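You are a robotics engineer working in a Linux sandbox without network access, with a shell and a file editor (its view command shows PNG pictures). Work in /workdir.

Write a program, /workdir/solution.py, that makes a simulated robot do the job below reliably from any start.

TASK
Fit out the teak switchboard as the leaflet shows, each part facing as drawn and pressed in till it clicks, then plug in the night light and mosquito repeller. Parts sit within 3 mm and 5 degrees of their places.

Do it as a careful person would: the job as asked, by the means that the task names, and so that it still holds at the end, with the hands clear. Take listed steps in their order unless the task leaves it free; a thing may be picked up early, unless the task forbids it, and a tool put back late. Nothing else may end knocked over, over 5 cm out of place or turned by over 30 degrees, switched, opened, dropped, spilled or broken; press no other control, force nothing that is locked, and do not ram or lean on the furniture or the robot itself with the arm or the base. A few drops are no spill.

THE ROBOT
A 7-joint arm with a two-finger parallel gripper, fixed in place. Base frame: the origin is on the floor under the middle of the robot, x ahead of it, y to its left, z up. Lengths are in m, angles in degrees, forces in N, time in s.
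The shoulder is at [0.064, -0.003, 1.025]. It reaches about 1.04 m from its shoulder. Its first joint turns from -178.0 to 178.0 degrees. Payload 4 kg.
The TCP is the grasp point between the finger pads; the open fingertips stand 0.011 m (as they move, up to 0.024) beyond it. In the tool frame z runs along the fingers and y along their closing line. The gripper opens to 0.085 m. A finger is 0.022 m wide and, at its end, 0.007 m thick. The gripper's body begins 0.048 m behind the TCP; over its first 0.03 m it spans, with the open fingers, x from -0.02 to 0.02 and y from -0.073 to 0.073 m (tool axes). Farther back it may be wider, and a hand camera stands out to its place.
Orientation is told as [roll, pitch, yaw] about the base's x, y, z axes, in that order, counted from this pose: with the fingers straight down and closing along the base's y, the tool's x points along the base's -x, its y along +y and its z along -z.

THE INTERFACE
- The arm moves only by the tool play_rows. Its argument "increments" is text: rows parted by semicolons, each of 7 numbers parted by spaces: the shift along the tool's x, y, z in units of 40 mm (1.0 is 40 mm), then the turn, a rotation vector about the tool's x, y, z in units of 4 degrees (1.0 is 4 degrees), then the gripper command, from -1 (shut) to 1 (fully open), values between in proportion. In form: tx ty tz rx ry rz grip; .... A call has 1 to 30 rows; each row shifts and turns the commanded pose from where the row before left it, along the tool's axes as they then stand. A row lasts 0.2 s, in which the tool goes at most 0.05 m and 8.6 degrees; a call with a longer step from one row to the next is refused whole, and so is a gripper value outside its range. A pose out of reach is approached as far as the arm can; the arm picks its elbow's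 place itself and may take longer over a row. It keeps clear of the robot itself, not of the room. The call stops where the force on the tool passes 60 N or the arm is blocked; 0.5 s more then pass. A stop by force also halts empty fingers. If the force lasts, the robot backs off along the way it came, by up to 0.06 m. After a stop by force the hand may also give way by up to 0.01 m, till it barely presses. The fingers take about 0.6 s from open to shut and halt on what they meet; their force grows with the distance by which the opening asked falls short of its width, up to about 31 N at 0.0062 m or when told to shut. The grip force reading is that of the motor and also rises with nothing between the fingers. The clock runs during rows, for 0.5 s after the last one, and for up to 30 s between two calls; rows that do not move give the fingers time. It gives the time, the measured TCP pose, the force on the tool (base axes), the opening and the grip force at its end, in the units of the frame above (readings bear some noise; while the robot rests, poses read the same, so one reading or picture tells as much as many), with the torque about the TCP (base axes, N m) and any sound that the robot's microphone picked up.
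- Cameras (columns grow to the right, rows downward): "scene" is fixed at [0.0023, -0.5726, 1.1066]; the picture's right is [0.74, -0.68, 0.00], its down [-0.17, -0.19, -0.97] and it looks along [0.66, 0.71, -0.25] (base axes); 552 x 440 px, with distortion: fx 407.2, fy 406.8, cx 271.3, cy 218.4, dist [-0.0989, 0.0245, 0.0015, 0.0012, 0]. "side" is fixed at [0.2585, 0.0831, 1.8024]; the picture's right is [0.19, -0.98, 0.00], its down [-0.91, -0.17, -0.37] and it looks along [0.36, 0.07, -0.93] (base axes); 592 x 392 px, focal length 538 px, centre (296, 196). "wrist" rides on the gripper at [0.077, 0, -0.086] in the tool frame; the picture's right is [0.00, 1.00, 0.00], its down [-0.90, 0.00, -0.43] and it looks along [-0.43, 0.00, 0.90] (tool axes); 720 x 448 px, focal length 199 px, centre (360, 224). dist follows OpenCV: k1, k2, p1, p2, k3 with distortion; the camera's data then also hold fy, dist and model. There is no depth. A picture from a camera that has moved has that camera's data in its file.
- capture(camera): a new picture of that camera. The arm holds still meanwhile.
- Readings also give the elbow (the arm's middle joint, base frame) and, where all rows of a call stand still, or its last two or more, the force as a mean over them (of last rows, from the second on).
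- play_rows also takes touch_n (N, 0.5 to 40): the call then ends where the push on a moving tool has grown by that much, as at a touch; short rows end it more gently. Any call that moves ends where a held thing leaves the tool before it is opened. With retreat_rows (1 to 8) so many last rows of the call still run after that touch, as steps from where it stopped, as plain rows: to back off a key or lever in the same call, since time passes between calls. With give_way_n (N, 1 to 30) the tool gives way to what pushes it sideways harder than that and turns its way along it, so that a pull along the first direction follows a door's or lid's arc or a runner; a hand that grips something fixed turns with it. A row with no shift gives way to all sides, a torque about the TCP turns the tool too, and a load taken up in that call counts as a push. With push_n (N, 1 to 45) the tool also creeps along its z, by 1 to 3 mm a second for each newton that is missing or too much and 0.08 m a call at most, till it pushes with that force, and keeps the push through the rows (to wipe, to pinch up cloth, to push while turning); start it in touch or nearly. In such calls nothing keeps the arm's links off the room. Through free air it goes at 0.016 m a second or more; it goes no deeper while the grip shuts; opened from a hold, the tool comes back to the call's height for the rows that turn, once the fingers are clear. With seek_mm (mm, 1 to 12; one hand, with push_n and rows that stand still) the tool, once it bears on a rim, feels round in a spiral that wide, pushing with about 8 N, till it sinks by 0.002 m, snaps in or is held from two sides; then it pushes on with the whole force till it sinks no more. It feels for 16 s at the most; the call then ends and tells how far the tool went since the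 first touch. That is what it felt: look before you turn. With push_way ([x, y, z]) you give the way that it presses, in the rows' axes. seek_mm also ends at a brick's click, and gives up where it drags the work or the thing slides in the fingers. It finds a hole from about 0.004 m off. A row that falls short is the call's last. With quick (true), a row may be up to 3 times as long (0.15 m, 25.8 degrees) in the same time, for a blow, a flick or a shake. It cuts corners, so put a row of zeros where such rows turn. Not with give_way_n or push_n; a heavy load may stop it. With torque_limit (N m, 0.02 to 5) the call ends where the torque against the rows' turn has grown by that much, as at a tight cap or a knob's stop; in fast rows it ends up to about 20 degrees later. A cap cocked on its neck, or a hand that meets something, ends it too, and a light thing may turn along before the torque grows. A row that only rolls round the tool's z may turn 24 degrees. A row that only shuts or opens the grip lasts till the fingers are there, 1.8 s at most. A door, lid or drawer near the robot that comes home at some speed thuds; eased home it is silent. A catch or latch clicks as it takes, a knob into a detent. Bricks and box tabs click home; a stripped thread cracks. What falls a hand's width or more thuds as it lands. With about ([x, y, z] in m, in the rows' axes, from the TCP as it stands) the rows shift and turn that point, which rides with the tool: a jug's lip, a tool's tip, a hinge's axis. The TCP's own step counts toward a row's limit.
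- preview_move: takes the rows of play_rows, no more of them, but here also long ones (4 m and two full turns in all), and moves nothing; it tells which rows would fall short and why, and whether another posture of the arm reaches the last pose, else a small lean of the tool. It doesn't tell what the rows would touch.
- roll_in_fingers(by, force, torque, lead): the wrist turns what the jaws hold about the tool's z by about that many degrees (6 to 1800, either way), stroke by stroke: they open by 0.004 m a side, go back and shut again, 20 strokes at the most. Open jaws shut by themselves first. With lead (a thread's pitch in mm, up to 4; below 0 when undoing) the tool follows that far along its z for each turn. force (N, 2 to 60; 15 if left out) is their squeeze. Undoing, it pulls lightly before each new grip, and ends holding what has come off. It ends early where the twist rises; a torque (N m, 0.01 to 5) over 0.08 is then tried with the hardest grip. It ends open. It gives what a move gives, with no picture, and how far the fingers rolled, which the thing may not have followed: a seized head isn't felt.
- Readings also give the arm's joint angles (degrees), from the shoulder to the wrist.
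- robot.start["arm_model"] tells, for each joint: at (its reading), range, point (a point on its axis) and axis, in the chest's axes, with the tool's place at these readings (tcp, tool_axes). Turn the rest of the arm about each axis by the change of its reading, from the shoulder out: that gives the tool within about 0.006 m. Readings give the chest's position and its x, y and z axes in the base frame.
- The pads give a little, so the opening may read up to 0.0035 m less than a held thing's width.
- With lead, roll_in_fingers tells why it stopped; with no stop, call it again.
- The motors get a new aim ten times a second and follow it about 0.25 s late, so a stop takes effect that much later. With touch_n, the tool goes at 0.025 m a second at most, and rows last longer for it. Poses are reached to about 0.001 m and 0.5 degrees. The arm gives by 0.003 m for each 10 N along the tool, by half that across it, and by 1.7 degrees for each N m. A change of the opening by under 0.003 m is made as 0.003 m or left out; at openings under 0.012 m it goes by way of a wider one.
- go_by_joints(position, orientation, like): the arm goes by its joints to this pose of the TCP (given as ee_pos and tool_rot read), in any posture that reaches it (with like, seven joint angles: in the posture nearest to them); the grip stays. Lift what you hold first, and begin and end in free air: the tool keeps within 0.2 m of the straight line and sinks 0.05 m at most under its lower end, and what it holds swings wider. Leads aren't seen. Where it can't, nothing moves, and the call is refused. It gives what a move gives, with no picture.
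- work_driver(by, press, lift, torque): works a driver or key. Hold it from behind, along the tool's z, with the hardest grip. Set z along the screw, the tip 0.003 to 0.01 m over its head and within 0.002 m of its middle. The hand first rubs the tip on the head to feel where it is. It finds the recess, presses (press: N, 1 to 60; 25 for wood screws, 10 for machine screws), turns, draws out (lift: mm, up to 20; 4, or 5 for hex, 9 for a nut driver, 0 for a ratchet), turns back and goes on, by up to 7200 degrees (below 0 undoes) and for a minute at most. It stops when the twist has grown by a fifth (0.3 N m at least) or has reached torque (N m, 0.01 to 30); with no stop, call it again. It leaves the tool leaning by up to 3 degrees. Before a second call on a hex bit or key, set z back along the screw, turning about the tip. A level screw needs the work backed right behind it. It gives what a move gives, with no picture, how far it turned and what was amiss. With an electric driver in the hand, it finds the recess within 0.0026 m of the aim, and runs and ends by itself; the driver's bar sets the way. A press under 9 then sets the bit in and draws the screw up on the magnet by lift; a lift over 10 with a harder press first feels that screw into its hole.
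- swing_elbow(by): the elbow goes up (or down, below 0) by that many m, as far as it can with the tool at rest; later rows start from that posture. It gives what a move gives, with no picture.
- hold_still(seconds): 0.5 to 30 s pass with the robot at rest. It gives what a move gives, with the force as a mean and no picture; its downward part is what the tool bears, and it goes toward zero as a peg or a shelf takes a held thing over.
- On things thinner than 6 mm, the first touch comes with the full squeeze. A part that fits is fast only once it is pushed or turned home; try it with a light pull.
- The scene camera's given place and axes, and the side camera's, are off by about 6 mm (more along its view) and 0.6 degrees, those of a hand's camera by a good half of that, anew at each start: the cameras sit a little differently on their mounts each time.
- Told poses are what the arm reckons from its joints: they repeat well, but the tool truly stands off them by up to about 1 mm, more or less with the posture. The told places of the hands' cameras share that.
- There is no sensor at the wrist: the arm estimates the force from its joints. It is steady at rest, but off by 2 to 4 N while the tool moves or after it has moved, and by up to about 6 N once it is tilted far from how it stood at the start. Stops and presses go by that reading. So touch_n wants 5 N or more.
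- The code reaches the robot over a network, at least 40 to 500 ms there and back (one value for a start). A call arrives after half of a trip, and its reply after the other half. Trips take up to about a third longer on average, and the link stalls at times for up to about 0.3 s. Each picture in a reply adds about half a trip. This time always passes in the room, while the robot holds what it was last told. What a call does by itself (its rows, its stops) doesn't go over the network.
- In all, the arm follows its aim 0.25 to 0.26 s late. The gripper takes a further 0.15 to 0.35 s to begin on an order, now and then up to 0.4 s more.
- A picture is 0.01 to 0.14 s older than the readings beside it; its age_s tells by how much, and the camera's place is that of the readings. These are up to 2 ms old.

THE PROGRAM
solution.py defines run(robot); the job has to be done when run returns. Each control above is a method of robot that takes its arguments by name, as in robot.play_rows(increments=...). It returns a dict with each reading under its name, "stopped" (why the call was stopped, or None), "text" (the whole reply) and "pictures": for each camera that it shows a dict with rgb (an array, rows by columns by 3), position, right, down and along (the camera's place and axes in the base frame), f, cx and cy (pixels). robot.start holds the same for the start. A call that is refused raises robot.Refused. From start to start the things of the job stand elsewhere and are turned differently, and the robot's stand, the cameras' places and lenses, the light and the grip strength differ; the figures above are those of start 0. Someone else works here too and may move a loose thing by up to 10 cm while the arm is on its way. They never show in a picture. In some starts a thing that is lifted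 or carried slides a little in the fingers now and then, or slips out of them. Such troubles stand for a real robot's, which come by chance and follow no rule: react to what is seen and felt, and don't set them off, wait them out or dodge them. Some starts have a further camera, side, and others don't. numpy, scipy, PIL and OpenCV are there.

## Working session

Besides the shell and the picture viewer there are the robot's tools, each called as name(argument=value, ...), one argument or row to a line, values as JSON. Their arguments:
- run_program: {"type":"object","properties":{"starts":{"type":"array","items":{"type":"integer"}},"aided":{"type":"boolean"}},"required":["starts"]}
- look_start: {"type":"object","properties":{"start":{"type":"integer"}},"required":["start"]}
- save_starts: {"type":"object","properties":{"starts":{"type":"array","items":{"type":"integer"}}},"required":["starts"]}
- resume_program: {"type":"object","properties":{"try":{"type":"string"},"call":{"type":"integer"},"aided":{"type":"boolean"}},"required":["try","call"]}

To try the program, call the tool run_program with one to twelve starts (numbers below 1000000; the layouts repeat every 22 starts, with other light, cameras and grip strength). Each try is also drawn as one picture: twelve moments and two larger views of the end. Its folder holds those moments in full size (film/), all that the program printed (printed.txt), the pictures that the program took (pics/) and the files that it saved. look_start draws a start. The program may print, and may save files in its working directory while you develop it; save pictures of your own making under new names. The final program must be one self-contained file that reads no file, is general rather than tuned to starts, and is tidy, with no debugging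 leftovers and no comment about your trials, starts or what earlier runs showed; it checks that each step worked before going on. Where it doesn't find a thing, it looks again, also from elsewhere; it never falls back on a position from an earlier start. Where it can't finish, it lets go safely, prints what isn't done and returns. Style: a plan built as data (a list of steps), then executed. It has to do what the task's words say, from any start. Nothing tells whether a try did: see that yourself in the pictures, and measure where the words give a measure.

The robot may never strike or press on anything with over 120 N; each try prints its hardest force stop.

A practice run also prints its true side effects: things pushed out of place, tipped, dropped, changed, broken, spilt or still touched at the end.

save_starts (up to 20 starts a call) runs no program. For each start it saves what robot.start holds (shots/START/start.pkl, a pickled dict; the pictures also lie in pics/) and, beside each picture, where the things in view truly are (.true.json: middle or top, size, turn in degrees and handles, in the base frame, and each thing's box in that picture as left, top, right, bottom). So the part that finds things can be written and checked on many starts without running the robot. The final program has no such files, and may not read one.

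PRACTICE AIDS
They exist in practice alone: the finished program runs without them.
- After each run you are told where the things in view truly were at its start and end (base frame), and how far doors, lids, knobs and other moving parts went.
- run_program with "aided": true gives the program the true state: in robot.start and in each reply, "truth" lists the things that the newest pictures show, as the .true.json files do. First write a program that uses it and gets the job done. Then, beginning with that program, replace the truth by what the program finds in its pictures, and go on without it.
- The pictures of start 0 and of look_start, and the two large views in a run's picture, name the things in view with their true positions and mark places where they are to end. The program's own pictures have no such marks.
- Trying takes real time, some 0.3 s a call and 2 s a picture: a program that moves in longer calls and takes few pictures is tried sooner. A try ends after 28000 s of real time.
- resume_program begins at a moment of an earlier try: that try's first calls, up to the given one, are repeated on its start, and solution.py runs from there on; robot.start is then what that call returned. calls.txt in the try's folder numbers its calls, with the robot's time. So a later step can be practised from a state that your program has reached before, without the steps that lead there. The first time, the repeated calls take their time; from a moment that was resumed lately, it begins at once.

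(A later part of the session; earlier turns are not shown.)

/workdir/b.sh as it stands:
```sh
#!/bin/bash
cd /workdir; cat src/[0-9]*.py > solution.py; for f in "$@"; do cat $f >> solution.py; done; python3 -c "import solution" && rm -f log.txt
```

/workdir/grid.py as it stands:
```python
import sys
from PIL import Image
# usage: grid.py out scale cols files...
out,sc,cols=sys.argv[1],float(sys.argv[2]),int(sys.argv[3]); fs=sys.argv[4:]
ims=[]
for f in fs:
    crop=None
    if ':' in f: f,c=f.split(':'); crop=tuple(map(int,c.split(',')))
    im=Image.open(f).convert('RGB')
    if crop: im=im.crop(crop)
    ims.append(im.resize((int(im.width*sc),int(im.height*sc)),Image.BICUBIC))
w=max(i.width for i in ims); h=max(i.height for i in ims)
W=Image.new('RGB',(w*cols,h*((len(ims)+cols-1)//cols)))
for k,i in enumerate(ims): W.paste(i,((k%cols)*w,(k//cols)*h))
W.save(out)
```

```bash
cd /workdir && ./b.sh && python3 grid.py /tmp/g.png 1.0 2 runs/036_start5002/pics/{669,672,676,680}_wrist.png && cat src/20*.py
```

```text
# ---------------------------------------------------------------- pictures

class Camera:
    """What is known of the hand camera: its place on the tool, the error of that, and how it shows colours."""

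    def __init__(self, picture, tool):
        u, _, vt = np.linalg.svd(np.c_[picture["right"], picture["down"], picture["along"]])
        self.place = inverse(tool) @ pose(picture["position"], u @ vt)
        self.error, self.doubt, self.table = np.eye(4), 6, colour_table(1.05 * MAT_COLOUR, 0.05)

    def balance(self, views, things):
        mat = np.vstack([view.rgb[::8, ::8][view.render(things, stride=8)[0] == MAT] for view in views])
        self.table = colour_table(np.median(mat, axis=0))
        for view in views:
            view.correct(self)


class View:
    """A picture of the hand camera, with the tool's pose and the opening at that time."""

    def __init__(self, camera, picture, tool, opening):
        self.rgb = picture["rgb"].astype(np.float32)
        self.focal, self.centre = picture["f"], np.array([picture["cx"], picture["cy"]]) - 0.5
        self.size, self.code = np.array(self.rgb.shape[1::-1]), colour_code(self.rgb)
        self.tool, self.told, self.opening = tool, tool @ camera.place, opening
        self.correct(camera)

    def correct(self, camera):
        self.pose, self.table = self.told @ camera.error, camera.table
        self.hand = [Thing("hand", Model(hand_solids(self.opening, camera.doubt)), self.tool)]

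    def cover(self, held):
        """From now on count a held thing as part of the hand."""
        grown = [Solid("hand", (s.points + 1.2 * MM * np.sign(s.points - s.middle)) / MM) for s in held.model.solids]
        self.hand = [*self.hand, Thing("hand", Model(grown), held.pose)]

    @property
    def eye(self):
        return self.pose[:3, 3]

    def project(self, points):
        local = (points - self.eye) @ self.pose[:3, :3]
        return local[..., :2] / np.maximum(local[..., 2:], 1e-3) * self.focal + self.centre

    def depth(self, point):
        return (point - self.eye) @ self.pose[:3, 2]

    def inside(self, pixels, border=0):
        return np.all((pixels >= border) & (pixels < self.size - 1 - border), axis=-1)

    def trace(self, things, pixels):
        """What each pixel should show: its colour, its nearness (1 / depth), the thing and the solid."""
        rays = np.c_[(pixels - self.centre) / self.focal, np.ones(len(pixels))] @ self.pose[:3, :3].T
        ways = unit(rays)
        colour, nearness = np.full(len(rays), OTHER), np.zeros(len(rays))
        owner, piece = np.full(len(rays), -1), np.full(len(rays), -1)
        for number, thing in enumerate([*things, *self.hand]):
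            to = thing.middle - self.eye
            chosen = np.flatnonzero((ways @ to) ** 2 >= to @ to - thing.model.radius ** 2)
            if len(chosen):
                back = inverse(thing.pose)
                index, near = cast(thing.model.solids, apply(back, self.eye), rays[chosen] @ back[:3, :3].T)
                first = near > nearness[chosen]
                chosen, index = chosen[first], index[first]
                colour[chosen] = np.array([COLOURS.index(s.colour) for s in thing.model.solids])[index]
                nearness[chosen], owner[chosen], piece[chosen] = near[first], number, index
        return colour, nearness, owner, piece

    def render(self, things, low=(0, 0), high=None, stride=1):
        high = self.size if high is None else high
        u, v = np.meshgrid(np.arange(low[0], high[0], stride), np.arange(low[1], high[1], stride))
        return [layer.reshape(u.shape) for layer in self.trace(things, np.c_[u.ravel(), v.ravel()].astype(float))]

    def evidence(self, colour, expected, code):
        """How much better a colour explains these pixels than what is expected there."""
        usual = np.maximum(self.table[expected, code], self.table[MAT, code] - 1.5)
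        return np.interp(self.table[colour, code] - usual, (-4, 3.5, 12), (-4, 3.5, 5)) * (expected != HAND)


class Window:
    """The evidence for the colours of a model in the part of a picture around a point."""

    def __init__(self, view, model, point, others, reach=0.015):
        self.view, self.model = view, model
        corners = view.project(point + (model.radius + reach) * 1.1 * DIRECTIONS[::6])
        self.low = np.clip(corners.min(0), 0, view.size - 2).astype(int)
        self.high = np.clip(corners.max(0), self.low + 2, view.size).astype(int)
        expected, nearness = view.render(others, self.low, self.high)[:2]
        code = view.code[self.low[1]:self.high[1], self.low[0]:self.high[0]]
        self.nearness = nearness.astype(np.float16)
        self.open = (expected != HAND) & (nearness * (view.depth(point) - 0.6 * model.radius) < 1)
        self.maps = np.array([view.evidence(c, expected, code) * self.open for c in model.colours], np.float16)
        self.scale = view.focal / max(view.depth(point), 0.03)
        self.floor = floor_under(point, next(thing.pose for thing in others if thing.name == "bench"))

    def penalty(self, rotations, heights):
        """What is taken off the evidence for poses at which the model would reach into the floor."""
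        lowest = (rotations[:, 2] @ self.model.points.T).min(1)[:, None] + heights
        return 4 * ramp(self.floor - lowest, 3 * MM, 20 * MM)

    def blurred(self, blur):
        maps = [cv2.GaussianBlur(m, (0, 0), max(0.5, blur * self.scale)) for m in self.maps.astype(np.float32)]
        return np.pad(maps, ((0, 0), (1, 1), (1, 1)))

    def rough(self, maps, rotations, origins, count, shifts=np.zeros((1, 3))):
        """Evidence (times m^2) for many poses at once, each at several shifts, from a few surface points."""
        points, colours, areas = self.model.silhouettes
        middles = origins + rotations @ self.model.middle
        seen_from = (np.einsum("nij,ni->nj", rotations, self.view.eye - middles) @ DIRECTIONS.T).argmax(1)
        pixels = self.view.project(points[seen_from, :count] @ rotations.transpose(0, 2, 1) + origins[:, None])
        pixels = (pixels - self.low + 1.5).astype(np.float32)
        layer = colours[seen_from, :count] * maps[0].size
        height, width = maps.shape[1:]
        scores = []
        for du, dv in self.view.project(middles.mean(0) + shifts) - self.view.project(middles.mean(0)):
            u = np.clip(pixels[..., 0] + np.float32(du), 0, width - 1).astype(np.int32)
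            v = np.clip(pixels[..., 1] + np.float32(dv), 0, height - 1).astype(np.int32)
            scores.append(maps.take(layer + v * width + u).mean(1))
        return (np.array(scores).T - self.penalty(rotations, origins[:, 2:] + shifts[:, 2])) * areas[seen_from, None]

    def exact(self, thing):
        """Sums over the pixels that the thing would cover (in m^2): of evidence, of area, and of how much better
        its small details (marks, pins) explain theirs than its main colour would."""
        colour, nearness, owner, _ = self.view.render([thing], self.low, self.high)
        v, u = np.nonzero((owner == 0) & self.open & (nearness > 0.99 * self.nearness))
        slant = self.view.depth(thing.middle) / np.linalg.norm(thing.middle - self.view.eye)
        gained = self.maps[np.searchsorted(self.model.colours, colour[v, u]), v, u].astype(float)
        plain = self.maps[self.model.colours.index(COLOURS.index(self.model.solids[0].colour)), v, u]
        detail = np.isin(colour[v, u], self.model.details)
        total = gained.sum() - len(u) * self.penalty(thing.pose[None, :3, :3], thing.pose[2, 3]).item()
        return np.array([total, len(u), (gained - np.maximum(plain, 0))[detail].sum()]) * slant / self.scale ** 2


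# ---------------------------------------------------------------- fitting outlines

def outline(thing, view, others):
    """Points on the thing's visible outlines: in its own frame, as pixels, their outward normals, their colours."""
    parts = []
    for number, solid in enumerate(thing.model.solids):
        world = apply(thing.pose, solid.points)
        depth, pixels = view.depth(world), view.project(world)
        if depth.min() < 0.005:
            continue
        a = cv2.convexHull(pixels.astype(np.float32), returnPoints=False)[:, 0]
        b = np.roll(a, -1)
        side = pixels[b] - pixels[a]
        length = np.linalg.norm(side, axis=1) + 1e-9
        ends = np.cumsum(length)
        step = max(2.0, ends[-1] / 400)
        along = np.arange(step / 2, ends[-1], step)
        k = np.searchsorted(ends, along)
        share = 1 - (ends[k] - along) / length[k]
        true_share = share * depth[a[k]] / (share * depth[a[k]] + (1 - share) * depth[b[k]])
        local = solid.points[a[k]] + true_share[:, None] * (solid.points[b[k]] - solid.points[a[k]])
        parts.append(np.c_[local, pixels[a[k]] + share[:, None] * side[k], side[k, ::-1] * [1, -1] / length[k, None],
                           np.full(len(k), number)])
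    rows = np.vstack(parts) if parts else np.zeros((0, 8))
    rows = rows[view.inside(rows[:, 3:5], 8)]
    pixels, normals = rows[:, 3:5], rows[:, 5:7]
    colour, nearness, owner, piece = (layer.reshape(2, -1) for layer in view.trace(
        [thing, *others], np.vstack([pixels - 1.2 * normals, pixels + 1.5 * normals])))
    good = (owner[0] == 0) & (piece[0] == rows[:, 7]) & (LOOKS[colour[0]] != LOOKS[colour[1]]) & (colour[1] != HAND)
    return rows[good, :3], pixels[good], normals[good], colour[0, good]


def find_edges(thing, view, others, reach):
    """Look across each outline for the true edge: the points (own frame), the edge's pixels and the normals."""
    points, pixels, normals, colours = outline(thing, view, others)
    if not len(points):
        return points, pixels, normals
    offsets = np.arange(-reach - 2, reach + 2.01, 0.5)
    line = (pixels[:, None] + offsets[:, None] * normals[:, None]).astype(np.float32)
    beside = (0.7 * normals[:, None, ::-1] * [1, -1]).astype(np.float32)
    profile = sum(cv2.remap(view.rgb, line + k * beside, None, cv2.INTER_CUBIC) for k in (-1, 0, 1)) / 3
    nearest = np.clip(np.rint(line).astype(int), 0, view.size - 1)
    likely = view.table[colours[:, None], view.code[nearest[..., 1], nearest[..., 0]]]
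    step = np.linalg.norm(profile[:, 5:-1] - profile[:, 1:-5], axis=2)
    middle, offsets = step[:, 1:-1], offsets[4:-4]
    peak = (middle >= step[:, :-2]) & (middle >= step[:, 2:]) & (middle > 12)
    fitting = np.clip(likely[:, :-8] - likely[:, 8:], -1.5, 2.5)
    merit = np.where(peak, 0.5 * np.log(middle + 1) + 0.5 * fitting - 0.7 * (offsets / reach) ** 2, -np.inf)
    rows, k = np.flatnonzero(peak.any(1)), merit.argmax(1)[peak.any(1)]
    before, best, after = step[rows, k], step[rows, k + 1], step[rows, k + 2]
    found = offsets[k] + 0.25 * (before - after) / np.minimum(before - 2 * best + after, -1e-6)
    return points[rows], pixels[rows] + found[:, None] * normals[rows], normals[rows]


def edge_errors(view, at, edges):
    """Pixels between outline and edges, and how they grow with a twist of the thing and of the camera."""
    points, pixels, normals = edges
    relative = inverse(view.pose) @ at
    seen = apply(relative, points)
    flat = seen[:, :2] / seen[:, 2:]
    errors = ((flat * view.focal + view.centre - pixels) * normals).sum(1)
    slope = np.c_[normals, -(normals * flat).sum(1)] * view.focal / seen[:, 2:]
    own = slope @ relative[:3, :3]
    return errors, np.c_[own, np.cross(points, own)], -np.c_[slope, np.cross(seen, slope)]


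def edge_weights(errors, reach):
    """Stray edges count little, and since neighbours err alike a picture counts as some forty edge points."""
    return 1 / (1 + (errors / (0.25 * reach)) ** 2) / (0.15 * reach) ** 2 * min(1.0, 40 / max(len(errors), 1))


def spread(millimetres, degrees):
    return np.r_[np.multiply(millimetres, MM) * np.ones(3), np.radians(degrees) * np.ones(3)]


def fit(thing, views, others, sigma=spread(10, 20), frame=None, prior=None, reaches=(4, 3, 2, 2)):
    """Move a thing's outlines onto the edges in the views. It is held to a prior pose by sigma, in a frame's axes."""
    at = thing.pose
    prior = at if prior is None else prior
    axes = np.eye(3) if frame is None else frame[:3, :3].T @ prior[:3, :3]
    hold = np.kron(np.eye(2), axes) / sigma[:, None]
    for reach in reaches:
        found = [find_edges(thing.at(at), view, others, reach) for view in views]
        for _ in range(4):
            A, b = hold.T @ hold, -hold.T @ hold @ to_twist(inverse(prior) @ at)
            for view, edges in zip(views, found):
                errors, J, _ = edge_errors(view, at, edges)
                weighted = J.T * edge_weights(errors, reach)
                A, b = A + weighted @ J, b - weighted @ errors
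            at = at @ from_twist(np.linalg.solve(A, b))
    return thing.at(at)


def outline_share(thing, views, others, fewest=20):
    """The share of a thing's visible outlines that lie on edges."""
    close = total = 0
    for view in views:
        total += len(outline(thing, view, others)[0])
        close += np.sum(abs(edge_errors(view, thing.pose, find_edges(thing, view, others, 2))[0]) < 1.0)
    return close / max(total, fewest)


def calibrate(case, views, height=None):
    """Fit the level case and the camera's error on its mount together; the case's height may be known by touch.
    Returns both and the share of the case's outlines that then lie on edges."""
    at, mount, free = case.pose, np.eye(4), [0, 1, 2, 5]
    hold = np.diag(np.r_[0, 0, 0 if height is None else (0.05 * MM) ** -2, 0, spread(4, 0.5) ** -2])
    views = [copy(view) for view in views]
    for reach in (22, 16, 12, 8, 5, 3, 2, 2) if height is None else (8, 5, 3, 2, 2):
        found = [find_edges(case.at(at), view, [], reach) for view in views]
        for _ in range(5):
            A, b = hold.copy(), -hold @ np.r_[0, 0, at[2, 3] - (height or 0), 0, to_twist(mount)]
            for view, edges in zip(views, found):
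                errors, own, camera = edge_errors(view, at, edges)
                J = np.c_[own[:, free], camera]
                weighted = J.T * edge_weights(errors, reach) * 4 * min(1, len(errors) / 400)
                A, b = A + weighted @ J, b - weighted @ errors
            step = np.linalg.solve(A + 1e-3 * np.eye(10), b)
            at, mount = at @ from_twist(np.r_[step[:3], 0, 0, step[3]]), mount @ from_twist(step[4:])
            for view in views:
                view.pose = view.told @ mount
    return case.at(at), mount, outline_share(case.at(at), views, [])


# ---------------------------------------------------------------- finding things

Sighting = namedtuple("Sighting", "thing evidence match details")
ANY_TURN = np.array([Rotation.align_vectors([d], [Z])[0].as_matrix() @ turn(Z, a)
                     for d in sphere_points(110) for a in range(0, 360, 20)])


def best_views(views, point, count):
    """The views that show a point best: near, from above, not behind the hand."""
    def merit(view):
        pixel = view.project(point)
< truncated lines 269-302 >
...anked[0], ranked[0].evidence - ranked[1].evidence if turned else np.inf


class Hunch:
    """The guess that a spot of a part's main colour is that part; cheaply scored in every turn, pursued if good."""

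    def __init__(self, name, point, views, others):
        self.name, self.point, self.others, self.views = name, point, others, best_views(views, point, 4)
        self.model, self.score = MODELS[name], 0
        if self.views:
            self.windows = [Window(view, self.model, point, others, 0.025) for view in self.views]
            shifts = np.array(list(itertools.product((-6, 0, 6), (-6, 0, 6), (-12, -4, 4)))) * MM
            origins = point - ANY_TURN @ self.model.solids[0].middle
            resting = self.windows[0].floor - (ANY_TURN[:, 2] @ self.model.points.T).min(1)
            origins[:, 2] = np.maximum(origins[:, 2], resting + 4 * MM)
            scores = np.mean([w.rough(w.blurred(2.5 * MM), ANY_TURN, origins, 32, shifts) for w in self.windows[:3]], 0)
            self.scores, self.origins, self.score = scores.max(1), origins + shifts[scores.argmax(1)], scores.max()

    def pursue(self, most=8):
        scores, starts = self.scores.copy(), []
        while not starts or len(starts) < most and scores.max() > 0.7 * self.score:
            k = scores.argmax()
            starts.append(climb(self.windows, pose(self.origins[k], ANY_TURN[k]), 4 * MM, 12))
            for T in self.model.same + self.model.alike:
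                scores[np.einsum("nij,ij->n", ANY_TURN, ANY_TURN[k] @ T[:3, :3]) > 1 + 2 * np.cos(0.7)] = -np.inf
        starts.sort(key=lambda start: -start[1])
        fitted = [judge(fit(Thing(self.name, self.model, at), self.views, self.others), self.windows)
                  for at, score in starts[:3] if score >= starts[0][1] - 0.15 * abs(starts[0][1])]
        return face(max(fitted, key=lambda s: s.evidence).thing, self.views, self.others, self.windows)[0]


def spots(counts, views, known, bench):
    """For each colour so many points over the table where the views agree on it and nothing known explains it."""
    x, y = np.meshgrid(np.arange(-0.54, 0.68, 4 * MM), np.arange(-0.28, 0.25, 4 * MM))
    grid = apply(bench, np.stack([np.stack([x, y, np.full_like(x, z * MM)], -1) for z in (-40, -28, -14, 4, 24)]))
    totals, weights = {colour: np.zeros(grid.shape[:3]) for colour in counts}, np.full(grid.shape[:3], 0.2)
    for view in views:
        expected, nearness = view.render(known, stride=3)[:2]
        pixels, down = view.project(grid), unit(view.eye - grid)[..., 2]
        u, v = np.moveaxis(np.clip(pixels / 3 + 0.5, 0, view.size // 3 - 1).astype(int), -1, 0)
        weight = down.clip(0) ** 3 * view.inside(pixels)
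        weight *= (expected[v, u] != HAND) & (nearness[v, u] * (view.depth(grid) - 0.02) < 1)
        weights += weight
        for colour, total in totals.items():
            total += weight * view.evidence(COLOURS.index(colour), expected, view.code[::3, ::3])[v, u]
    found = {colour: [] for colour in counts}
    for colour, total in totals.items():
        layers = np.array([cv2.GaussianBlur(layer, (0, 0), 1.3) for layer in np.maximum(total / weights, -1)])
        strength = layers.max(0)
        while len(found[colour]) < counts[colour] and strength.max() > 0.2:
            row, column = np.unravel_index(strength.argmax(), strength.shape)
            found[colour].append(grid[layers[:, row, column].argmax(), row, column])
            strength[np.hypot(x - x[row, column], y - y[row, column]) < 0.03] = -np.inf
    return found


def overlap(a, b):
    """Whether two things would stand in each other."""
    def pierces(first, second):
        middles = apply(inverse(second.pose) @ first.pose, [s.middle for s in first.model.solids if not s.mark])
        return any(np.all(abs(middles - s.middle) < s.half + MM, axis=1).any() for s in second.model.solids)
    return pierces(a, b) or pierces(b, a)


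def convincing(sighting, share):
    """A part is taken as seen if both its colours and a share of its outlines are there."""
    return sighting.match > 0.8 and sighting.match * share > 0.9


def traceable(match, share):
    """Whether sharp outlines make up for a thing's colours, which mirrored light can spoil."""
    return match > -1.5 and share > 0.72


def still_there(thing, views, others):
    """Whether the views leave room for the belief that a thing is where it was."""
    views = best_views(views, thing.middle, 2)
    windows = [Window(view, thing.model, thing.middle, others, 0) for view in views]
    evidence, area, _ = sum((window.exact(thing) for window in windows), np.zeros(3))
    if area < 2.5e-4 or evidence > 0.25 * area:
        return True
    fitted = fit(thing, views, others, spread(2, 4), reaches=(3, 2))
    return traceable(evidence / area, outline_share(fitted, views, others))


def allot(sightings, names):
    """Share out the names among the places at which things were seen, so that the evidence is greatest in all."""
    places = []
    for sighting in sorted(sightings, key=lambda s: -s.evidence):
        best, readings = next((place for place in places if overlap(sighting.thing, place[0].thing)), (sighting, {}))
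        if not readings:
            places.append((best, readings))
        if sighting.evidence > 0.8 * best.evidence:
            readings.setdefault(sighting.thing.name, sighting)
    worth = [[readings[name].evidence if name in readings else 0 for name in names] for _, readings in places]
    pairs = zip(*linear_sum_assignment(np.reshape(worth, (-1, len(names))), maximize=True))
    return [places[i][1][names[k]].thing for i, k in pairs if worth[i][k] > 0]


def find_parts(names, views, known, bench):
    """Look for small parts of these names (one for each mention) among the known things; returns those found."""
    wanted, found = list(names), []
    while wanted:
        colours, others = [MODELS[name].solids[0].colour for name in wanted], known + found
        pale = [colour for colour in colours if colour in ("white", "silver", "yellow")]
        places = spots({c: 3 + len(pale) * (c in pale) for c in colours}, views, others, bench)
        hunches = (Hunch(name, point, views, others) for name in sorted(set(wanted))
                   for point in places[MODELS[name].solids[0].colour])
        hunches, sightings = sorted((h for h in hunches if h.score > 3e-4), key=lambda h: -h.score), []
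        for hunch in hunches:
            rivals = [h.score for h in hunches if np.linalg.norm(h.point - hunch.point) < 0.02]
            peers = sorted((s.evidence for s in sightings if s.thing.name == hunch.name), reverse=True)
            ample = len(peers) > wanted.count(hunch.name) and peers[wanted.count(hunch.name)] > 1.5 * hunch.score
            if hunch.score > 0.7 * max(rivals) and not ample:
                sighting = hunch.pursue()
                share = outline_share(sighting.thing, hunch.views, others)
                if convincing(sighting, share):
                    sightings.append(sighting._replace(evidence=sighting.evidence * share))
        new = allot(sightings, wanted)
        if not new:
            break
        found += new
        wanted = list((Counter(wanted) - Counter(thing.name for thing in new)).elements())
    return found


def tints(rgb):
    """Lightness, redness and blueness, on scales that a change of light only shifts."""
    red, green, blue = np.moveaxis(np.log(np.asarray(rgb, np.float32) + 30), -1, 0)
    return np.stack([green, 4 * (red - green), 2 * (blue - green)], axis=-1)


def from_above(views, points):
    """The colours at points of a level plane, blended from the views."""
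    total, weights = 0, 0
    for view in views:
        free = (view.render([], stride=4)[0] != HAND).astype(np.float32)
        pixels, down = view.project(points).astype(np.float32), unit(view.eye - points)[..., 2]
        weight = cv2.remap(free, pixels / 4, None, cv2.INTER_NEAREST) * down.clip(0) ** 8
        total = total + cv2.remap(cv2.blur(view.rgb, (2, 2)), pixels, None, cv2.INTER_LINEAR) * weight[..., None]
        weights = weights + weight[..., None]
    return (total + 1e-5 * MAT_COLOUR) / (weights + 1e-5)


def sweep(model, views, heights, cell, headings=(0, 180)):
    """For each height of its top, the level pose at which a long thing seen from above is most like the pictures."""
    half = np.ceil((model.high[:2] + 0.02) / cell).astype(int)
    x, y = np.meshgrid(*[np.arange(-3 * n - 1, 3 * n + 2) * cell / 3 for n in half])
    index = cast(model.solids, 10 * Z, np.c_[x.ravel(), y.ravel(), np.full(x.size, -10.0)])[0].reshape(x.shape)
    shades = np.array([np.median(SHADES[solid.colour], axis=0) for solid in model.solids] + [MAT_COLOUR])
    plan = cv2.resize(tints(shades)[index], tuple(2 * half + 1), interpolation=cv2.INTER_AREA)
    n, centre, found = int(0.55 / cell), np.mean([view.eye[:2] for view in views], axis=0), []
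    x, y = np.meshgrid(*[np.arange(-n, n + 1) * cell] * 2)
    grain = np.random.default_rng(0).normal(0, 0.05, (*x.shape, 3)).astype(np.float32)
    for height in heights:
        picture, best = tints(from_above(views, np.stack([x + centre[0], y + centre[1], 0 * x + height], -1))), []
        for heading in np.arange(*headings, np.degrees(1.4 * cell / model.radius)):
            turned = cv2.warpAffine(picture, cv2.getRotationMatrix2D((n, n), heading, 1), x.shape,
                                    borderValue=tints(MAT_COLOUR).tolist())
            _, score, _, corner = cv2.minMaxLoc(cv2.matchTemplate(turned + grain, plan, cv2.TM_CCOEFF_NORMED))
            best.append((score, heading, *(corner + half - n) * cell))
        _, heading, along, across = max(best)
        top = model.solids[0].points[:, 2].max()
        found.append(pose([*centre, height], turn(Z, heading)) @ pose([along, across, -top]))
    return found


def colour_match(thing, views):
    """How much better, on the mean, a thing's colours explain the pixels that it covers than the mat's colour does."""
    total = count = 0
    for view in views:
        colour, _, owner, _ = view.render([thing], stride=4)
        colour, code = colour[owner == 0], view.code[::4, ::4][owner == 0]
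        total += np.clip(view.table[colour, code] - view.table[MAT, code], -4, 4).sum(dtype=float)
        count += len(code)
    return total / max(count, 100)


def find_long(thing, views, known, candidates, sigma):
    """The case or the frame at the best of some rough poses; None if it doesn't show there.
    Slid lengthwise by a slot's pitch or a bar's width, such a thing still fits fairly, so slides are tried too."""
    def best_of(poses):
        tries = [fit(thing.at(at), views, known, sigma, reaches=(8, 6, 4, 3, 2, 2)) for at in poses]
        return max(tries, key=lambda found: outline_share(found, views, known, 200) + colour_match(found, views) / 2)

    first = best_of(candidates).pose
    best = best_of(first @ pose(X * along * MM) for along in (0, -7, 7, -16, 16, -26, 26, -38, 38, -52, 52))
    return best if outline_share(best, views, known, 200) >= (0.6 if colour_match(best, views) > 2 else 0.7) else None


def right_end_up(cap, views):
    """The round cap with its bore at the end that shows one, and spun so that its y axis is level."""
    rings = np.array([[r * np.cos(a), r * np.sin(a), 0] for r in (1, 3, 4.5, 7, 8.5, 10) for a in np.arange(12) / 1.9])
    vote = 0
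    for view, (end, sign) in itertools.product(views, ((cap.model.low[2], -1), (cap.model.high[2], 1))):
        points = apply(cap.pose, rings * MM + end * Z)
        facing, pixels = sign * unit(view.eye - points[0]) @ cap.pose[:3, 2], view.project(points)
        if facing > 0.4 and view.inside(pixels).all():
            light = np.log(cv2.remap(view.rgb, pixels[None].astype(np.float32), None, cv2.INTER_LINEAR)[0].sum(1) + 30)
            vote += sign * facing * (light[:36].std() - light[36:].std() - 0.06)
    axis = cap.pose[:3, 2] * (-1 if vote > 0 else 1)
    level = unit(np.cross(axis, Z if abs(axis[2]) < 0.9 else cap.middle * [1, 1, 0]))
    rotation = np.c_[np.cross(level, axis), level, axis]
    return cap.at(pose(cap.middle - rotation @ cap.model.middle, rotation))


def identify(part, views, others):
    """A part as it lies near where it was seen before (or None), and its lead in evidence over other facings."""
    hunch = Hunch(part.name, apply(part.pose, part.model.solids[0].middle), views, others)
    if not hunch.views:
        return None, 0
    sightings = [face(thing, hunch.views, others, hunch.windows) for thing in (part, hunch.pursue(16).thing)]
    for seen, lead in sorted(sightings, key=lambda pair: -pair[0].evidence):
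        share = outline_share(seen.thing, hunch.views, others)
        if convincing(seen, share) and share > 0.5 or traceable(seen.match, share):
            return right_end_up(seen.thing, views) if part.name == CAP else seen.thing, lead
    return None, 0


# These show too little in the hand to be fitted freely; they are carried upright, so they can only slide down.
ONLY_SINKING = {FRAME: spread((0.25, 0.25, 3), (0.5, 4, 0.5)), CAP: spread((0.1, 0.1, 3), 0.2)}


def fit_held(guesses, view, behind):
    """A part between the fingers, where it can have slid along the pads and turned about their closing line.
    One picture tells its distance poorly, so it is taken to sit as it was gripped unless its outlines say otherwise.
    Returns the best fit from near the guesses or, if that is poor, from farther off, and its merit."""
    view, tip, taken = copy(view), view.tool @ pose(Z * 0.012), guesses[0]
    view.hand = []

    def fitted(part, handicap, sigma=spread((2, 0.3, 2), (0.8, 4, 0.8)), frame=view.tool):
        part = fit(part, [view], behind, sigma, frame, reaches=(5, 4, 3, 2, 2))
        return part, outline_share(part, [view], behind) - handicap

    if taken.name in ONLY_SINKING:
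        found = [fitted(taken.at(taken.pose @ pose(-Z * by * MM)), by / 200, ONLY_SINKING[taken.name], None)
                 for by in (0, 5, 10)]
        return max(found, key=lambda pair: pair[1])
    found = [fitted(part, 0.03 * k) for k, part in enumerate(guesses)]
    sight = unit(taken.middle - view.eye)
    along_sight = pose(rotation=np.c_[np.cross(view.tool[:3, 1], sight), view.tool[:3, 1], sight])
    unmoved = fitted(taken, -0.1, spread((0.5, 0.3, 0.08), (0.8, 0.4, 0.8)), along_sight)
    if np.linalg.norm(unmoved[0].middle - taken.middle) < 2 * MM:
        found.append(unmoved)
    for handicap, slides in ((0.05, itertools.product((0, -5, 5), (0, 5, -5), (0, -12, 12, -26, 26))),
                             (0.1, itertools.product(range(-18, 19, 6), range(-12, 19, 6), (0, -16, 16)))):
        if max(merit for _, merit in found) < 0.75:
            for x, z, angle in slides:
                slid = tip @ pose(np.array([x, 0, z]) * MM, turn(Y, angle)) @ inverse(tip) @ taken.pose
                found.append(fitted(taken.at(slid), handicap + abs(angle) / 300))
    return max(found, key=lambda pair: pair[1])
```

View /tmp/g.png

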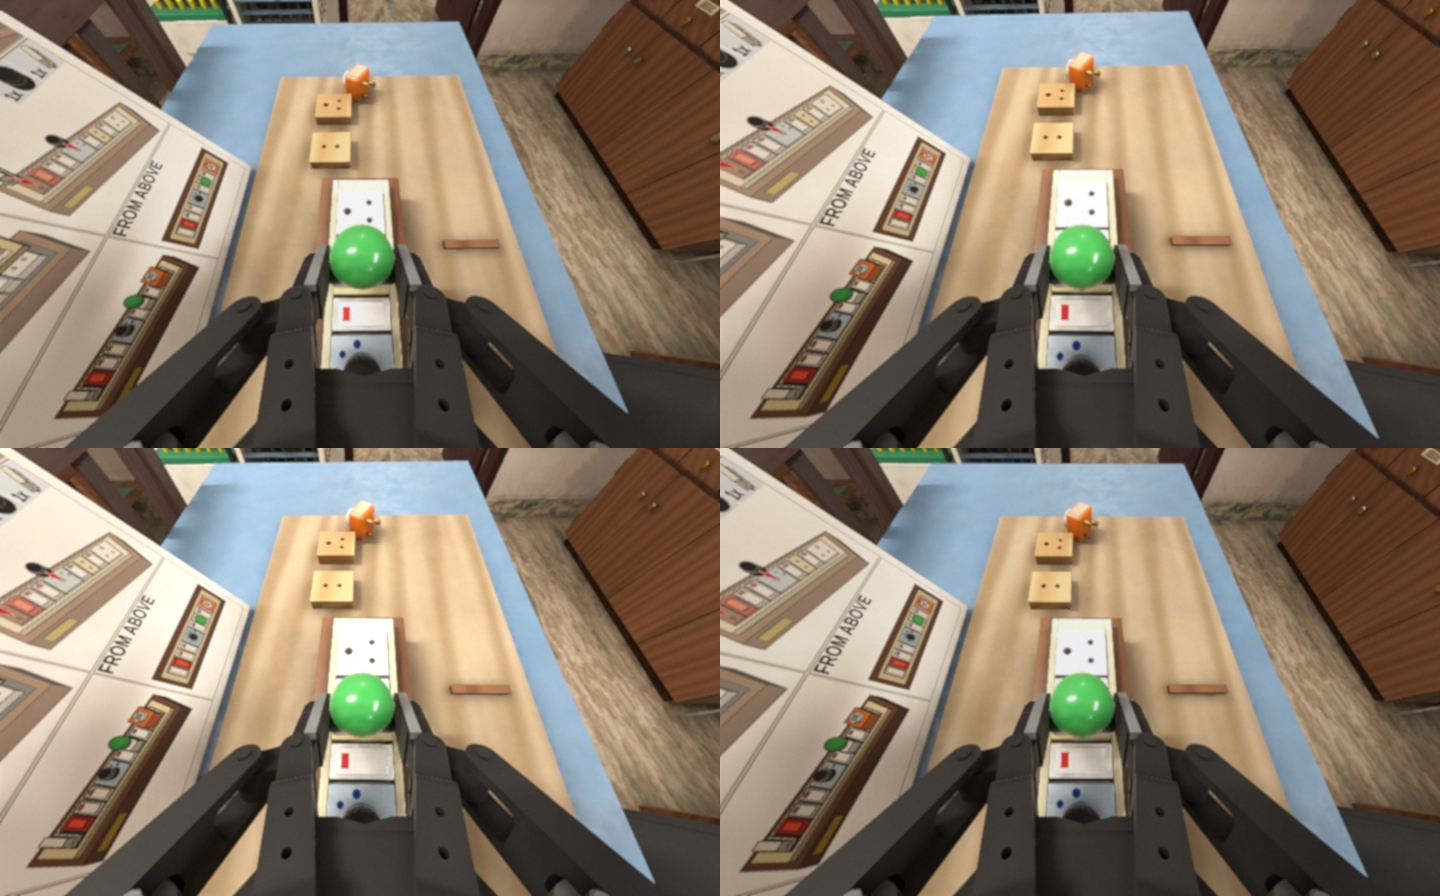

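```bash
cd /workdir && grep -l fit_held t*.py; cat rp.py; cat t73.py; grep -n "night" src/15*.py; grep -h -B1 "FITTED night" runs/*/log.txt | grep "let go" | awk '{print $NF}' | sort | uniq -c
```

```text
t23.py
t31.py
t41.py
t53.py
t73.py
"replay helper: state + view at a capture call"
from lib import *
from PIL import Image
_tables={}
def load(run,n):
    run=glob.glob(f'runs/{run}*')[0] if not os.path.isdir(f'runs/{run}') else f'runs/{run}'
    d,error,mat,place,kin,grip,opening=pickle.load(open(f'{run}/st/{n:04d}.pkl','rb'))
    L=Fitter.__new__(Fitter); L.__dict__.update(d); L.steps={s.part:s for s in PLAN}; cam=copy(CAM0); cam.error,cam.place,cam.doubt=error,place,1.2
    key=tuple(mat)
    if key not in _tables: _tables[key]=colour_table(mat)
    cam.table=_tables[key]; L.camera=cam
    mk=lambda t:t and Thing(t[0],MODELS[t[0]],t[1])
    L.loose=[mk(t) for t in d['loose']]; L.held=mk(d['held'])
    if d['board']:
        sol=list(CASE.solids)
        for st in PLAN[:len(PLAN)-len(d['wanted'])]: sol+=[s.moved(np.array([SLOT_X[st.slot-1] if st.slot else 0,0,st.fitting.level])*MM) for s in MODELS[st.part].solids]
        L.board=Thing('board',Model(sol),d['board'][1])
    L.arm=Arm.__new__(Arm); L.arm.kinematics=Kinematics.__new__(Kinematics); L.arm.kinematics.__dict__.update(kin); L.arm.opening=opening
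    f=sorted(glob.glob(f'{run}/pics/*_wrist.png'),key=lambda f:int(os.path.basename(f).split('_')[0]))[caps(run[5:]).index(n)-len(caps(run[5:]))]; p=json.load(open(f[:-3]+'json')); p['rgb']=np.array(Image.open(f).convert('RGB'))
    v=View(cam,p,d.get('tool',told_pose(p)@inverse(place)),opening); L.arm.tool=v.tool
    return L,v
def caps(run):
    run=glob.glob(f'runs/{run}*')[0]; return sorted(int(f[:-4]) for f in os.listdir(run+'/st'))
def survey_of(run):
    c=caps(run); n=[int(l[:4]) for l in open(glob.glob(f'runs/{run}*')[0]+'/log.txt') if 'bearings' in l][0]
    L,_=load(run,c[c.index(n)+1]); T={}; S=[]
    for m in c[1:c.index(n)+1]:
        l,v=load(run,m); v.correct(L.camera); S.append(v)
        for t in l.truth:
            if t['name'] in NAME: T[t['name'],tuple(np.round(t['centre'],2))]=t
    return L,S,list(T.values())
from rp import *
def draw(v,things,c=None,half=110,z=3):
    im=cv2.resize(np.asarray(v.rgb).astype(np.uint8),None,fx=z,fy=z,interpolation=cv2.INTER_CUBIC)
    for th,col in things:
        for s in th.model.solids:
            px=(v.project(apply(th.pose,s.points))+0.5)*z-0.5
            cv2.polylines(im,[cv2.convexHull(px.astype(np.int32))],True,col,1)
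    c=v.project(things[0][0].middle[None])[0] if c is None else c
    return cv2.getRectSubPix(im,(2*half*z,2*half*z),(float(c[0]*z),float(c[1]*z)))
if __name__=='__main__':
    run=sys.argv[1]; out=[]
    for n in map(int,sys.argv[2:]):
        L,v=load(run,n); g=[L.held.at(v.tool@at) for at in (inverse(L.grasp[0]),L.held.pose)]
        r,sh=fit_held(g,v,[L.board]); print(n,sh)
        out.append(draw(v,[(g[0],(0,255,0)),(r,(0,0,255))],half=70))
    Image.fromarray(np.hstack(out)).save('v/a.png')
76:    "night light": Model([ball("green", 33, 35.5), block("white", 24, 40, 0, 20, rounding=3),
```

```bash
cd /workdir && cat t53.py; echo ------; cat t41.py; echo -----; cat lib.py | head -40; sed -n 60,90p src/15*.py; grep -h -A8 "inspect night" runs/03[345]*/log.txt | grep -c held; for f in runs/03[345]*/log.txt; do awk '/inspect night/{p=1} /FITTED night/{p=0} p&&/held d/' $f | cut -c12-90 | tr '\n' ';' ; echo; done | cut -c1-420
```

```text
"held-fit benchmark"
from rp import *
import rp,lib
from multiprocessing import Pool
def one(run):
    R=[]
    for l in open(f'runs/{run}/log.txt'):
        if 'held d' not in l: continue
        n=int(l[:4]); L,v=load(run,n)
        if not L.held or L.arm.opening<L.grasp[1]-0.009: continue
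        g=[L.held.at(v.tool@at) for at in (inverse(L.grasp[0]),L.held.pose)]
        c=[t for t in L.truth if NAME.get(t['name'])==L.held.name]
        if not c: continue
        t=min(c,key=lambda t:np.linalg.norm(t['centre']-g[1].middle))
        r,sh=fit_held(g,v,[L.board]) if fit_held.__code__.co_argcount>2 else fit_held(g,v)
        e=(r.middle-t['centre'])*1e3
        R.append((run,n,r.name,np.hypot(*e[:2]),e[2],np.degrees(np.arccos(r.pose[2,2].clip(-1,1)))-t['tilt'],sh,t['tilt']))
    return R
if __name__=='__main__':
    runs=[os.path.basename(r) for a in ('022','024','025') for r in sorted(glob.glob(f'runs/{a}*'))]
    with Pool(2) as p: R=sum(p.map(one,runs),[])
    pickle.dump(R,open(sys.argv[1],'wb'))
    for name in MODELS:
        a=np.array([r[3:] for r in R if r[2]==name and r[7]<25])
        print(f'{name:18s} n{len(a):4d} xy {np.median(a[:,0]):.2f} p95 {np.percentile(a[:,0],95):.2f} max {a[:,0].max():.1f}  |tilt| {np.median(abs(a[:,2])):.1f} p95 {np.percentile(abs(a[:,2]),95):.1f} max {abs(a[:,2]).max():.1f} bad {np.sum((a[:,0]>2)|(abs(a[:,2])>4))}')
------
from rp import *
np.set_printoptions(precision=1)
def tr(L): return [q for q in L.truth if q['name']=='cover frame'][0]['centre']
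for run in ['021_start45','021_start34','021_start35','021_start42','021_start50','016_start22','016_start26','016_start33']:
    c=caps(run); state=0; out=''
    for l in open(f'runs/{run}/log.txt'):
        if 'inspect cover' in l:
            n=int(l[:4]); k=c.index(n); V=[load(run,m)[1] for m in c[k-1:k+1]]; L,v=load(run,n); part=[t for t in L.loose if t.name==FRAME][0]; others=L.things(part)
            f=find_long(part,V,others,[part.pose@pose(X*a) for a in (0,-.007,.007)],spread(6,(0.5,3,4))); state=1
            if not f: out+=' NONE'; state=0; continue
            out+=f'\n   insp {(f.middle-tr(L))*1e3} t{180-np.degrees(np.arccos(-f.pose[2,2])):.1f} s{outline_share(f,V,others):.2f}'
            v2=load(run,c[k+1])[1]; st=still_there(f,[v2],others); g=fit(f,[*V,v2],others,spread(2,3),reaches=(3,2)); out+=f' pick {(g.middle-tr(L))*1e3} {st}'
        elif state and 'held d' in l and state<3:
            L,v=load(run,int(l[:4])); state+=1
            h,sh=fit_held([L.held.at(v.tool@inverse(L.grasp[0]))],v); out+=f' held {(h.middle-tr(L))*1e3} {sh:.2f}'
        elif 'FITTED cover' in l: 
            L,v=load(run,int(l[:4])); part=L.loose[0]; s=part.at(L.seat(PLAN[9])); e=Window(v,s.model,s.middle,L.things(part),0).exact(s); out+=f' seated {e[0]/e[1]:.1f}'; break
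    print(run,out)
-----
import glob,pickle,time,sys,json
import dv
for f in sorted(glob.glob('/workdir/src/[0-9]*.py')): exec(compile(open(f).read(),f,'exec'))
np.set_printoptions(suppress=True,linewidth=170)
NAME={'rocker module':'rocker','fuse module':'fuse module','indicator module':'indicator','fan regulator module':'fan regulator','two-pin module':'two-pin socket','three-pin module':'three-pin socket','cover frame':'cover frame','porcelain fuse carrier':'fuse carrier','regulator cap':'regulator cap','night light':'night light','mosquito repeller':'mosquito repeller'}
MOUNT=pose([0.077,0,-0.086],np.c_[[0,1,0],[-0.9021,0,-0.4314],[-0.4314,0,0.9021]])
_s=pickle.load(open('/workdir/shots/0/start.pkl','rb')); CAM0=Camera(_s['pictures']['wrist'],read_pose(_s))
def views_of(run):
    S=dv.load(run); V={}
    for n,(p,r) in S.items():
        if 'dist' in p: continue
        V[n]=View(CAM0,p,told_pose(p)@inverse(CAM0.place),r.get('opening',0.085))
    return V,dv.truths(S)
import os
def setup(run):
    V,T=views_of(run); fr=[t for t in T if t['name']=='cover frame'][0]
    B=pose(fr['centre'],turn(Z,fr['yaw']))@pose([0,0.13,0.03]); case=Thing('case',CASE,B)
    cv=[v for n,v in V.items() if n.startswith('case') or n.startswith('sv')]
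    cam=copy(CAM0); cam.balance(cv,[case,Thing('bench',BENCH,B)])
    for v in cv: v.correct(cam)
    f=f'runs/{run}/cal.pkl'
    if not os.path.exists(f):
        case,H,_=calibrate(case,cv,0.791); pickle.dump((case.pose,H),open(f,'wb'))
    B,H=pickle.load(open(f,'rb')); case=case.at(B); cam.error=H; cam.doubt=1.2
    known=[case,*fixtures(B),Thing('cover frame',MODELS['cover frame'],B@pose([0,-0.13,-0.036]))]
    for v in V.values(): v.correct(cam)
    return V,T,known,H
def overlay(v,things,others=(),centre=None,half=60,sc=3):
    if centre is None: M=np.array([[sc,0,0],[0,sc,0.]]); size=tuple(int(x) for x in v.size*sc)
    else: u=v.project(centre); M=np.array([[sc,0,sc*(half-u[0])],[0,sc,sc*(half-u[1])]]); size=(int(2*half*sc),)*2
    im=cv2.warpAffine(v.rgb,M,size,flags=cv2.INTER_CUBIC).clip(0,255).astype('u1')
    for t in things:
        for q in outline(t,v,[o for o in [*things,*others] if o is not t])[1]@M[:,:2].T+M[:,2]: cv2.circle(im,(int(round(q[0])),int(round(q[1]))),1 if sc>2.5 else 0,(0,255,255),-1)
    return im
def tw(T): return (to_twist(T)*[1e3,1e3,1e3,57.3,57.3,57.3]).round(2)
ALL=['rocker']*4+[n for n in MODELS if n not in('rocker','cover frame')]
def told_pose(picture):
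    u, _, vt = np.linalg.svd(np.c_[picture["right"], picture["down"], picture["along"]])
    return pose(picture["position"], u @ vt)
                  *(block("mat", w, d, 0, 11.9, x, y) for w, d, x, y in bars)], symmetry=2)


FRAME, CAP = "cover frame", "regulator cap"
MODELS = {
    "rocker": rocker(),
    "fuse module": module("brown", 23, dot("hole", 7, 16, 0, 13), dot("hole", 7, 16, 0, -13), symmetry=2),
    "indicator": module("red", 23, block("salmon", 13.5, 28, 16, 18), symmetry=2),
    "fan regulator": regulator(),
    "two-pin socket": module("yellow", 23, dot("hole", 5.8, 16, 0, 9.5), dot("hole", 5.8, 16, 0, -9.5), symmetry=2),
    "three-pin socket": module("white", 47, dot("hole", 7.8, 16, 0, 12.5), dot("hole", 5.8, 16, 9.5, -8.5),
                               dot("hole", 5.8, 16, -9.5, -8.5), lookalikes=4),
    FRAME: cover_frame(),
    CAP: Model([lathe("black", [(0, 26), (18, 26)], sides=24, rounding=8)], symmetry=12),
    "fuse carrier": Model([block("white", 14, 36, 3, 24.2, rounding=3), block("white", 21, 41.8, 0, 8, rounding=1.7),
                           pin(5.8, 0, 13), pin(5.8, 0, -13)], symmetry=2),
    "night light": Model([ball("green", 33, 35.5), block("white", 24, 40, 0, 20, rounding=3),
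                          lathe("green", [(20, 21), (27, 25)], sides=16),
                          pin(4.6, 0, 9.5), pin(4.6, 0, -9.5)], symmetry=2),
    "mosquito repeller": Model([block("orange", 39.6, 41.7, 0.2, 28, rounding=5.2),
                                lathe("white", [(28, 26), (36, 26)], sides=16, rounding=4), dot("dark", 16, 36),
                                pin(7, 0, 12.5), pin(4.5, 9.5, -8.5), pin(4.5, -9.5, -8.5)], lookalikes=4),
}

# The board's origin is the middle of the case's top; x runs from the labelled end along the slots, y to the back.
SLOT_X = (-128, -102, -76, -50, -12, 26, 52, 78, 116)
MAT_Z, TABLE_Z = -44, -56
CASE = Model([block("teak", 336, 88, MAT_Z, 0, rounding=1), patch("grey", 305, 61.4, 0),
              *(patch("slot", 44.8 if i in (4, 8) else 20.8, 38.8, 0.1, x) for i, x in enumerate(SLOT_X))])
STANDS = Model([*(block("pine", 56, 56, MAT_Z, MAT_Z + 16, x, 42) for x in (-260, 245, 335)),
                *(block("teak", 10, 66, MAT_Z, MAT_Z + 8, x, -130) for x in (-98, 98))])
67
    held d [-0.1  0.3 -0.1] [ 0.2 -0.  -0.3] true d [] sh 0.93 ;    held d [0.2 0.1 0.4] [-0.1  0.4 -0.3] true d [] sh 0.94 ;    held d [0.2 0.1 0.4] [-0.2  0.3 -0.4] true d [] sh 0.96 ;
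    held d [-0.2  0.2 -0. ] [ 0.5  0.2 -0.1] true d [] sh 0.9 ;    held d [0.3 0.1 0.7] [ 0.5  0.8 -0.6] true d [] sh 0.92 ;    held d [0.3 0.1 0.6] [ 0.6  0.7 -0.3] true d [] sh 0.93 ;
    held d [-0.7 -0.1 -0.5] [ 0.1  0.3 -0.8] true d [] sh 0.95 ;    held d [-0.7  0.  -0.4] [-0.3  0.5  0. ] true d [] sh 1.01 ;    held d [-0.6  0.1 -0.4] [-0.4  0.4  0. ] true d [] sh 1.0 ;
    held d [-0.2 -0.  -0.1] [-0.3 -0.1  0.4] true d [] sh 0.96 ;    held d [-0.3 -0.1 -0.3] [ 0.1 -0.3 -0. ] true d [] sh 0.98 ;
    held d [-3.  -0.1  2.4] [ 0.5 -2.6 -0.4] true d [] sh 0.83 ;    held d [-0.2 -0.1  0. ] [-0.3  0.4 -0.1] true d [] sh 0.97 ;    held d [-0.2 -0.1  0.1] [-0.3  0.6 -0.1] true d [] sh 0.96 ;
    held d [-0.3 -0.2 -0.3] [ 0.2  0.3 -0.6] true d [] sh 0.96 ;    held d [-0.  -0.   0.1] [-0.4  0.8  0. ] true d [] sh 0.94 ;
    held d [ 0.4 -0.   0.5] [-0.2  0.2  0. ] true d [] sh 0.86 ;    held d [ 0.4 -0.1  0.4] [-0.4  0.2  0.2] true d [] sh 0.87 ;
    held d [-0.6 -0.1  7.1] [ 0.2  1.  -0.9] true d [] sh 0.86 ;    held d [-0.2 -0.2  6.4] [ 0.2  1.5 -0.7] true d [] sh 0.89 ;    held d [-0.2 -0.2  6.5] [ 0.3  1.5 -0.6] true d [] sh 0.91 ;
    held d [-0.3 -0.3 -0.2] [-0.5 -0.  -0.9] true d [] sh 0.95 ;    held d [-0.2 -0.2 -0. ] [-0.8  0.2 -0.1] true d [] sh 0.95 ;    held d [-0.2 -0.3 -0.1] [-0.6  0.2 -0.4] true d [] sh 0.85 ;
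    held d [-0.8  0.1  5.3] [ 0.4  0.2 -1. ] true d [] sh 0.78 ;    held d [-0.6 -0.1  5. ] [ 0.7  0.8 -0.8] true d [] sh 0.85 ;    held d [-0.4 -0.1  4.9] [ 0.9  0.7 -0.6] true d [] sh 0.86 ;
    held d [-0.3  0.  -0.1] [ 0.6  0.2 -1.2] true d [] sh 0.95 ;    held d [-0.2 -0.2 -0. ] [ 1.2  0.5 -0.7] true d [] sh 0.91 ;    held d [-0.1 -0.2  0. ] [ 1.2  0.4 -0.9] true d [] sh 0.92 ;
    held d [-0.2 -0.2 -0.1] [ 0.6 -0.  -0.1] true d [] sh 0.93 ;    held d [ 0.3 -0.1  0.5] [-0.4  0.4  0.1] true d [] sh 0.95 ;    held d [ 0.3 -0.1  0.5] [-0.4  0.5  0.1] true d [] sh 0.91 ;
    held d [-0.3  0.2 -0.2] [-0.2 -0.1 -0.3] true d [] sh 0.88 ;    held d [ 0.  -0.   0.4] [-0.3  0.7 -0.4] true d [] sh 0.98 ;    held d [ 0.  -0.1  0.3] [-0.2  0.7 -0.1] true d [] sh 0.96 ;
    held d [-0.3 -0.4 -0.2] [-0.3 -0.3 -0. ] true d [] sh 0.94 ;    held d [-0.1 -0.2 -0.1] [-0.9  0.  -0.6] true d [] sh 0.93 ;    held d [-0.1 -0.2 -0. ] [-1.  -0.  -0.7] true d [] sh 0.93 ;    held d [-0.1 -0.2 -0.1] [-0.9 -0.  -0.8] true d [] sh 0.91 ;
    held d [ 0.2 -0.2  0.2] [-0.6 -0.1 -0.4] true d [] sh 0.95 ;    held d [ 0.  -0.3  0.2] [-0.4  0.8  0.1] true d [] sh 0.99 ;    held d [ 0.1 -0.4  0.2] [-0.2  0.7 -0.1] true d [] sh 1.01 ;
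    held d [-0.4 -0.1 -0.2] [ 0.4  0.1 -0.9] true d [] sh 0.94 ;    held d [-0.2 -0.1 -0.2] [ 0.5 -0.2  0.2] true d [] sh 0.94 ;    held d [-0.4 -0.1 -0.2] [0.4 0.2 0.2] true d [] sh 0.98 ;    held d [-0.3 -0.1 -0.2] [ 0.4 -0.   0.1] true d [] sh 1.0 ;
    held d [0.1 0.1 0.1] [ 0.5 -0.2 -0.8] true d [] sh 0.86 ;    held d [0.1 0.1 0.1] [ 1.  -0.   0.1] true d [] sh 0.88 ;    held d [ 0.1 -0.   0.1] [0.8 0.  0.2] true d [] sh 0.88 ;
    held d [-0.3 -0.2 -0.2] [-0.5  0.1 -0.9] true d [] sh 1.0 ;    held d [-0.3 -0.3 -0.1] [-0.6  0.4 -0.2] true d [] sh 0.88 ;    held d [-0.2 -0.4 -0.1] [-0.6  0.5  0. ] true d [] sh 0.93 ;
    held d [-0.6 -0.2 -0.4] [-0.1 -0.1 -0.4] true d [] sh 0.86 ;    held d [-0.4 -0.2 -0.1] [-0.4  0.8 -0.2] true d [] sh 0.83 ;    held d [-1.4 -0.1  1.2] [-0.3  3.1 -0.2] true d [] sh 0.85 ;    held d [-1.9 -0.   2. ] [ 0.1  2.9 -0.7] true d [] sh 0.84 ;
    held d [-0.2 -0.4 -0.3] [-1.4 -0.7  0.3] true d [] sh 0.99 ;    held d [-0.2 -0.2 -0.2] [-1.6 -0.6 -0.1] true d [] sh 0.96 ;    held d [-0.2 -0.3 -0.2] [-1.2 -0.4  0.1] true d [] sh 0.97 ;
    held d [-0.  0. -0.] [ 0.2 -0.2 -1. ] true d [] sh 0.94 ;    held d [-0.2  0.2 -0. ] [-0.3  0.4 -0.7] true d [] sh 1.01 ;    held d [-0.1  0.2  0. ] [-0.1  0.2 -0.4] true d [] sh 0.97 ;    held d [-0.1  0.3  0. ] [-0.2  0.5 -0.4] true d [] sh 0.96 ;
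    held d [-0.5  0.  -0.3] [-0.2 -0.4 -0.2] true d [] sh 0.84 ;    held d [-0.6 -0.  -0.4] [-0.1 -0.4 -0. ] true d [] sh 0.87 ;
    held d [-0.1  0.1 -0.1] [ 0.1  0.1 -0.6] true d [] sh 0.92 ;    held d [ 0.1 -0.   0.1] [ 0.7  0.2 -0.9] true d [] sh 0.92 ;    held d [ 0.1 -0.   0.1] [ 0.7  0.3 -0.8] true d [] sh 0.96 ;
    held d [-0.3 -0.1 -0.2] [ 0.   0.2 -0.8] true d [] sh 0.95 ;    held d [-0.2 -0.2 -0.1] [-0.3  0.2 -0.5] true d [] sh 0.96 ;
```

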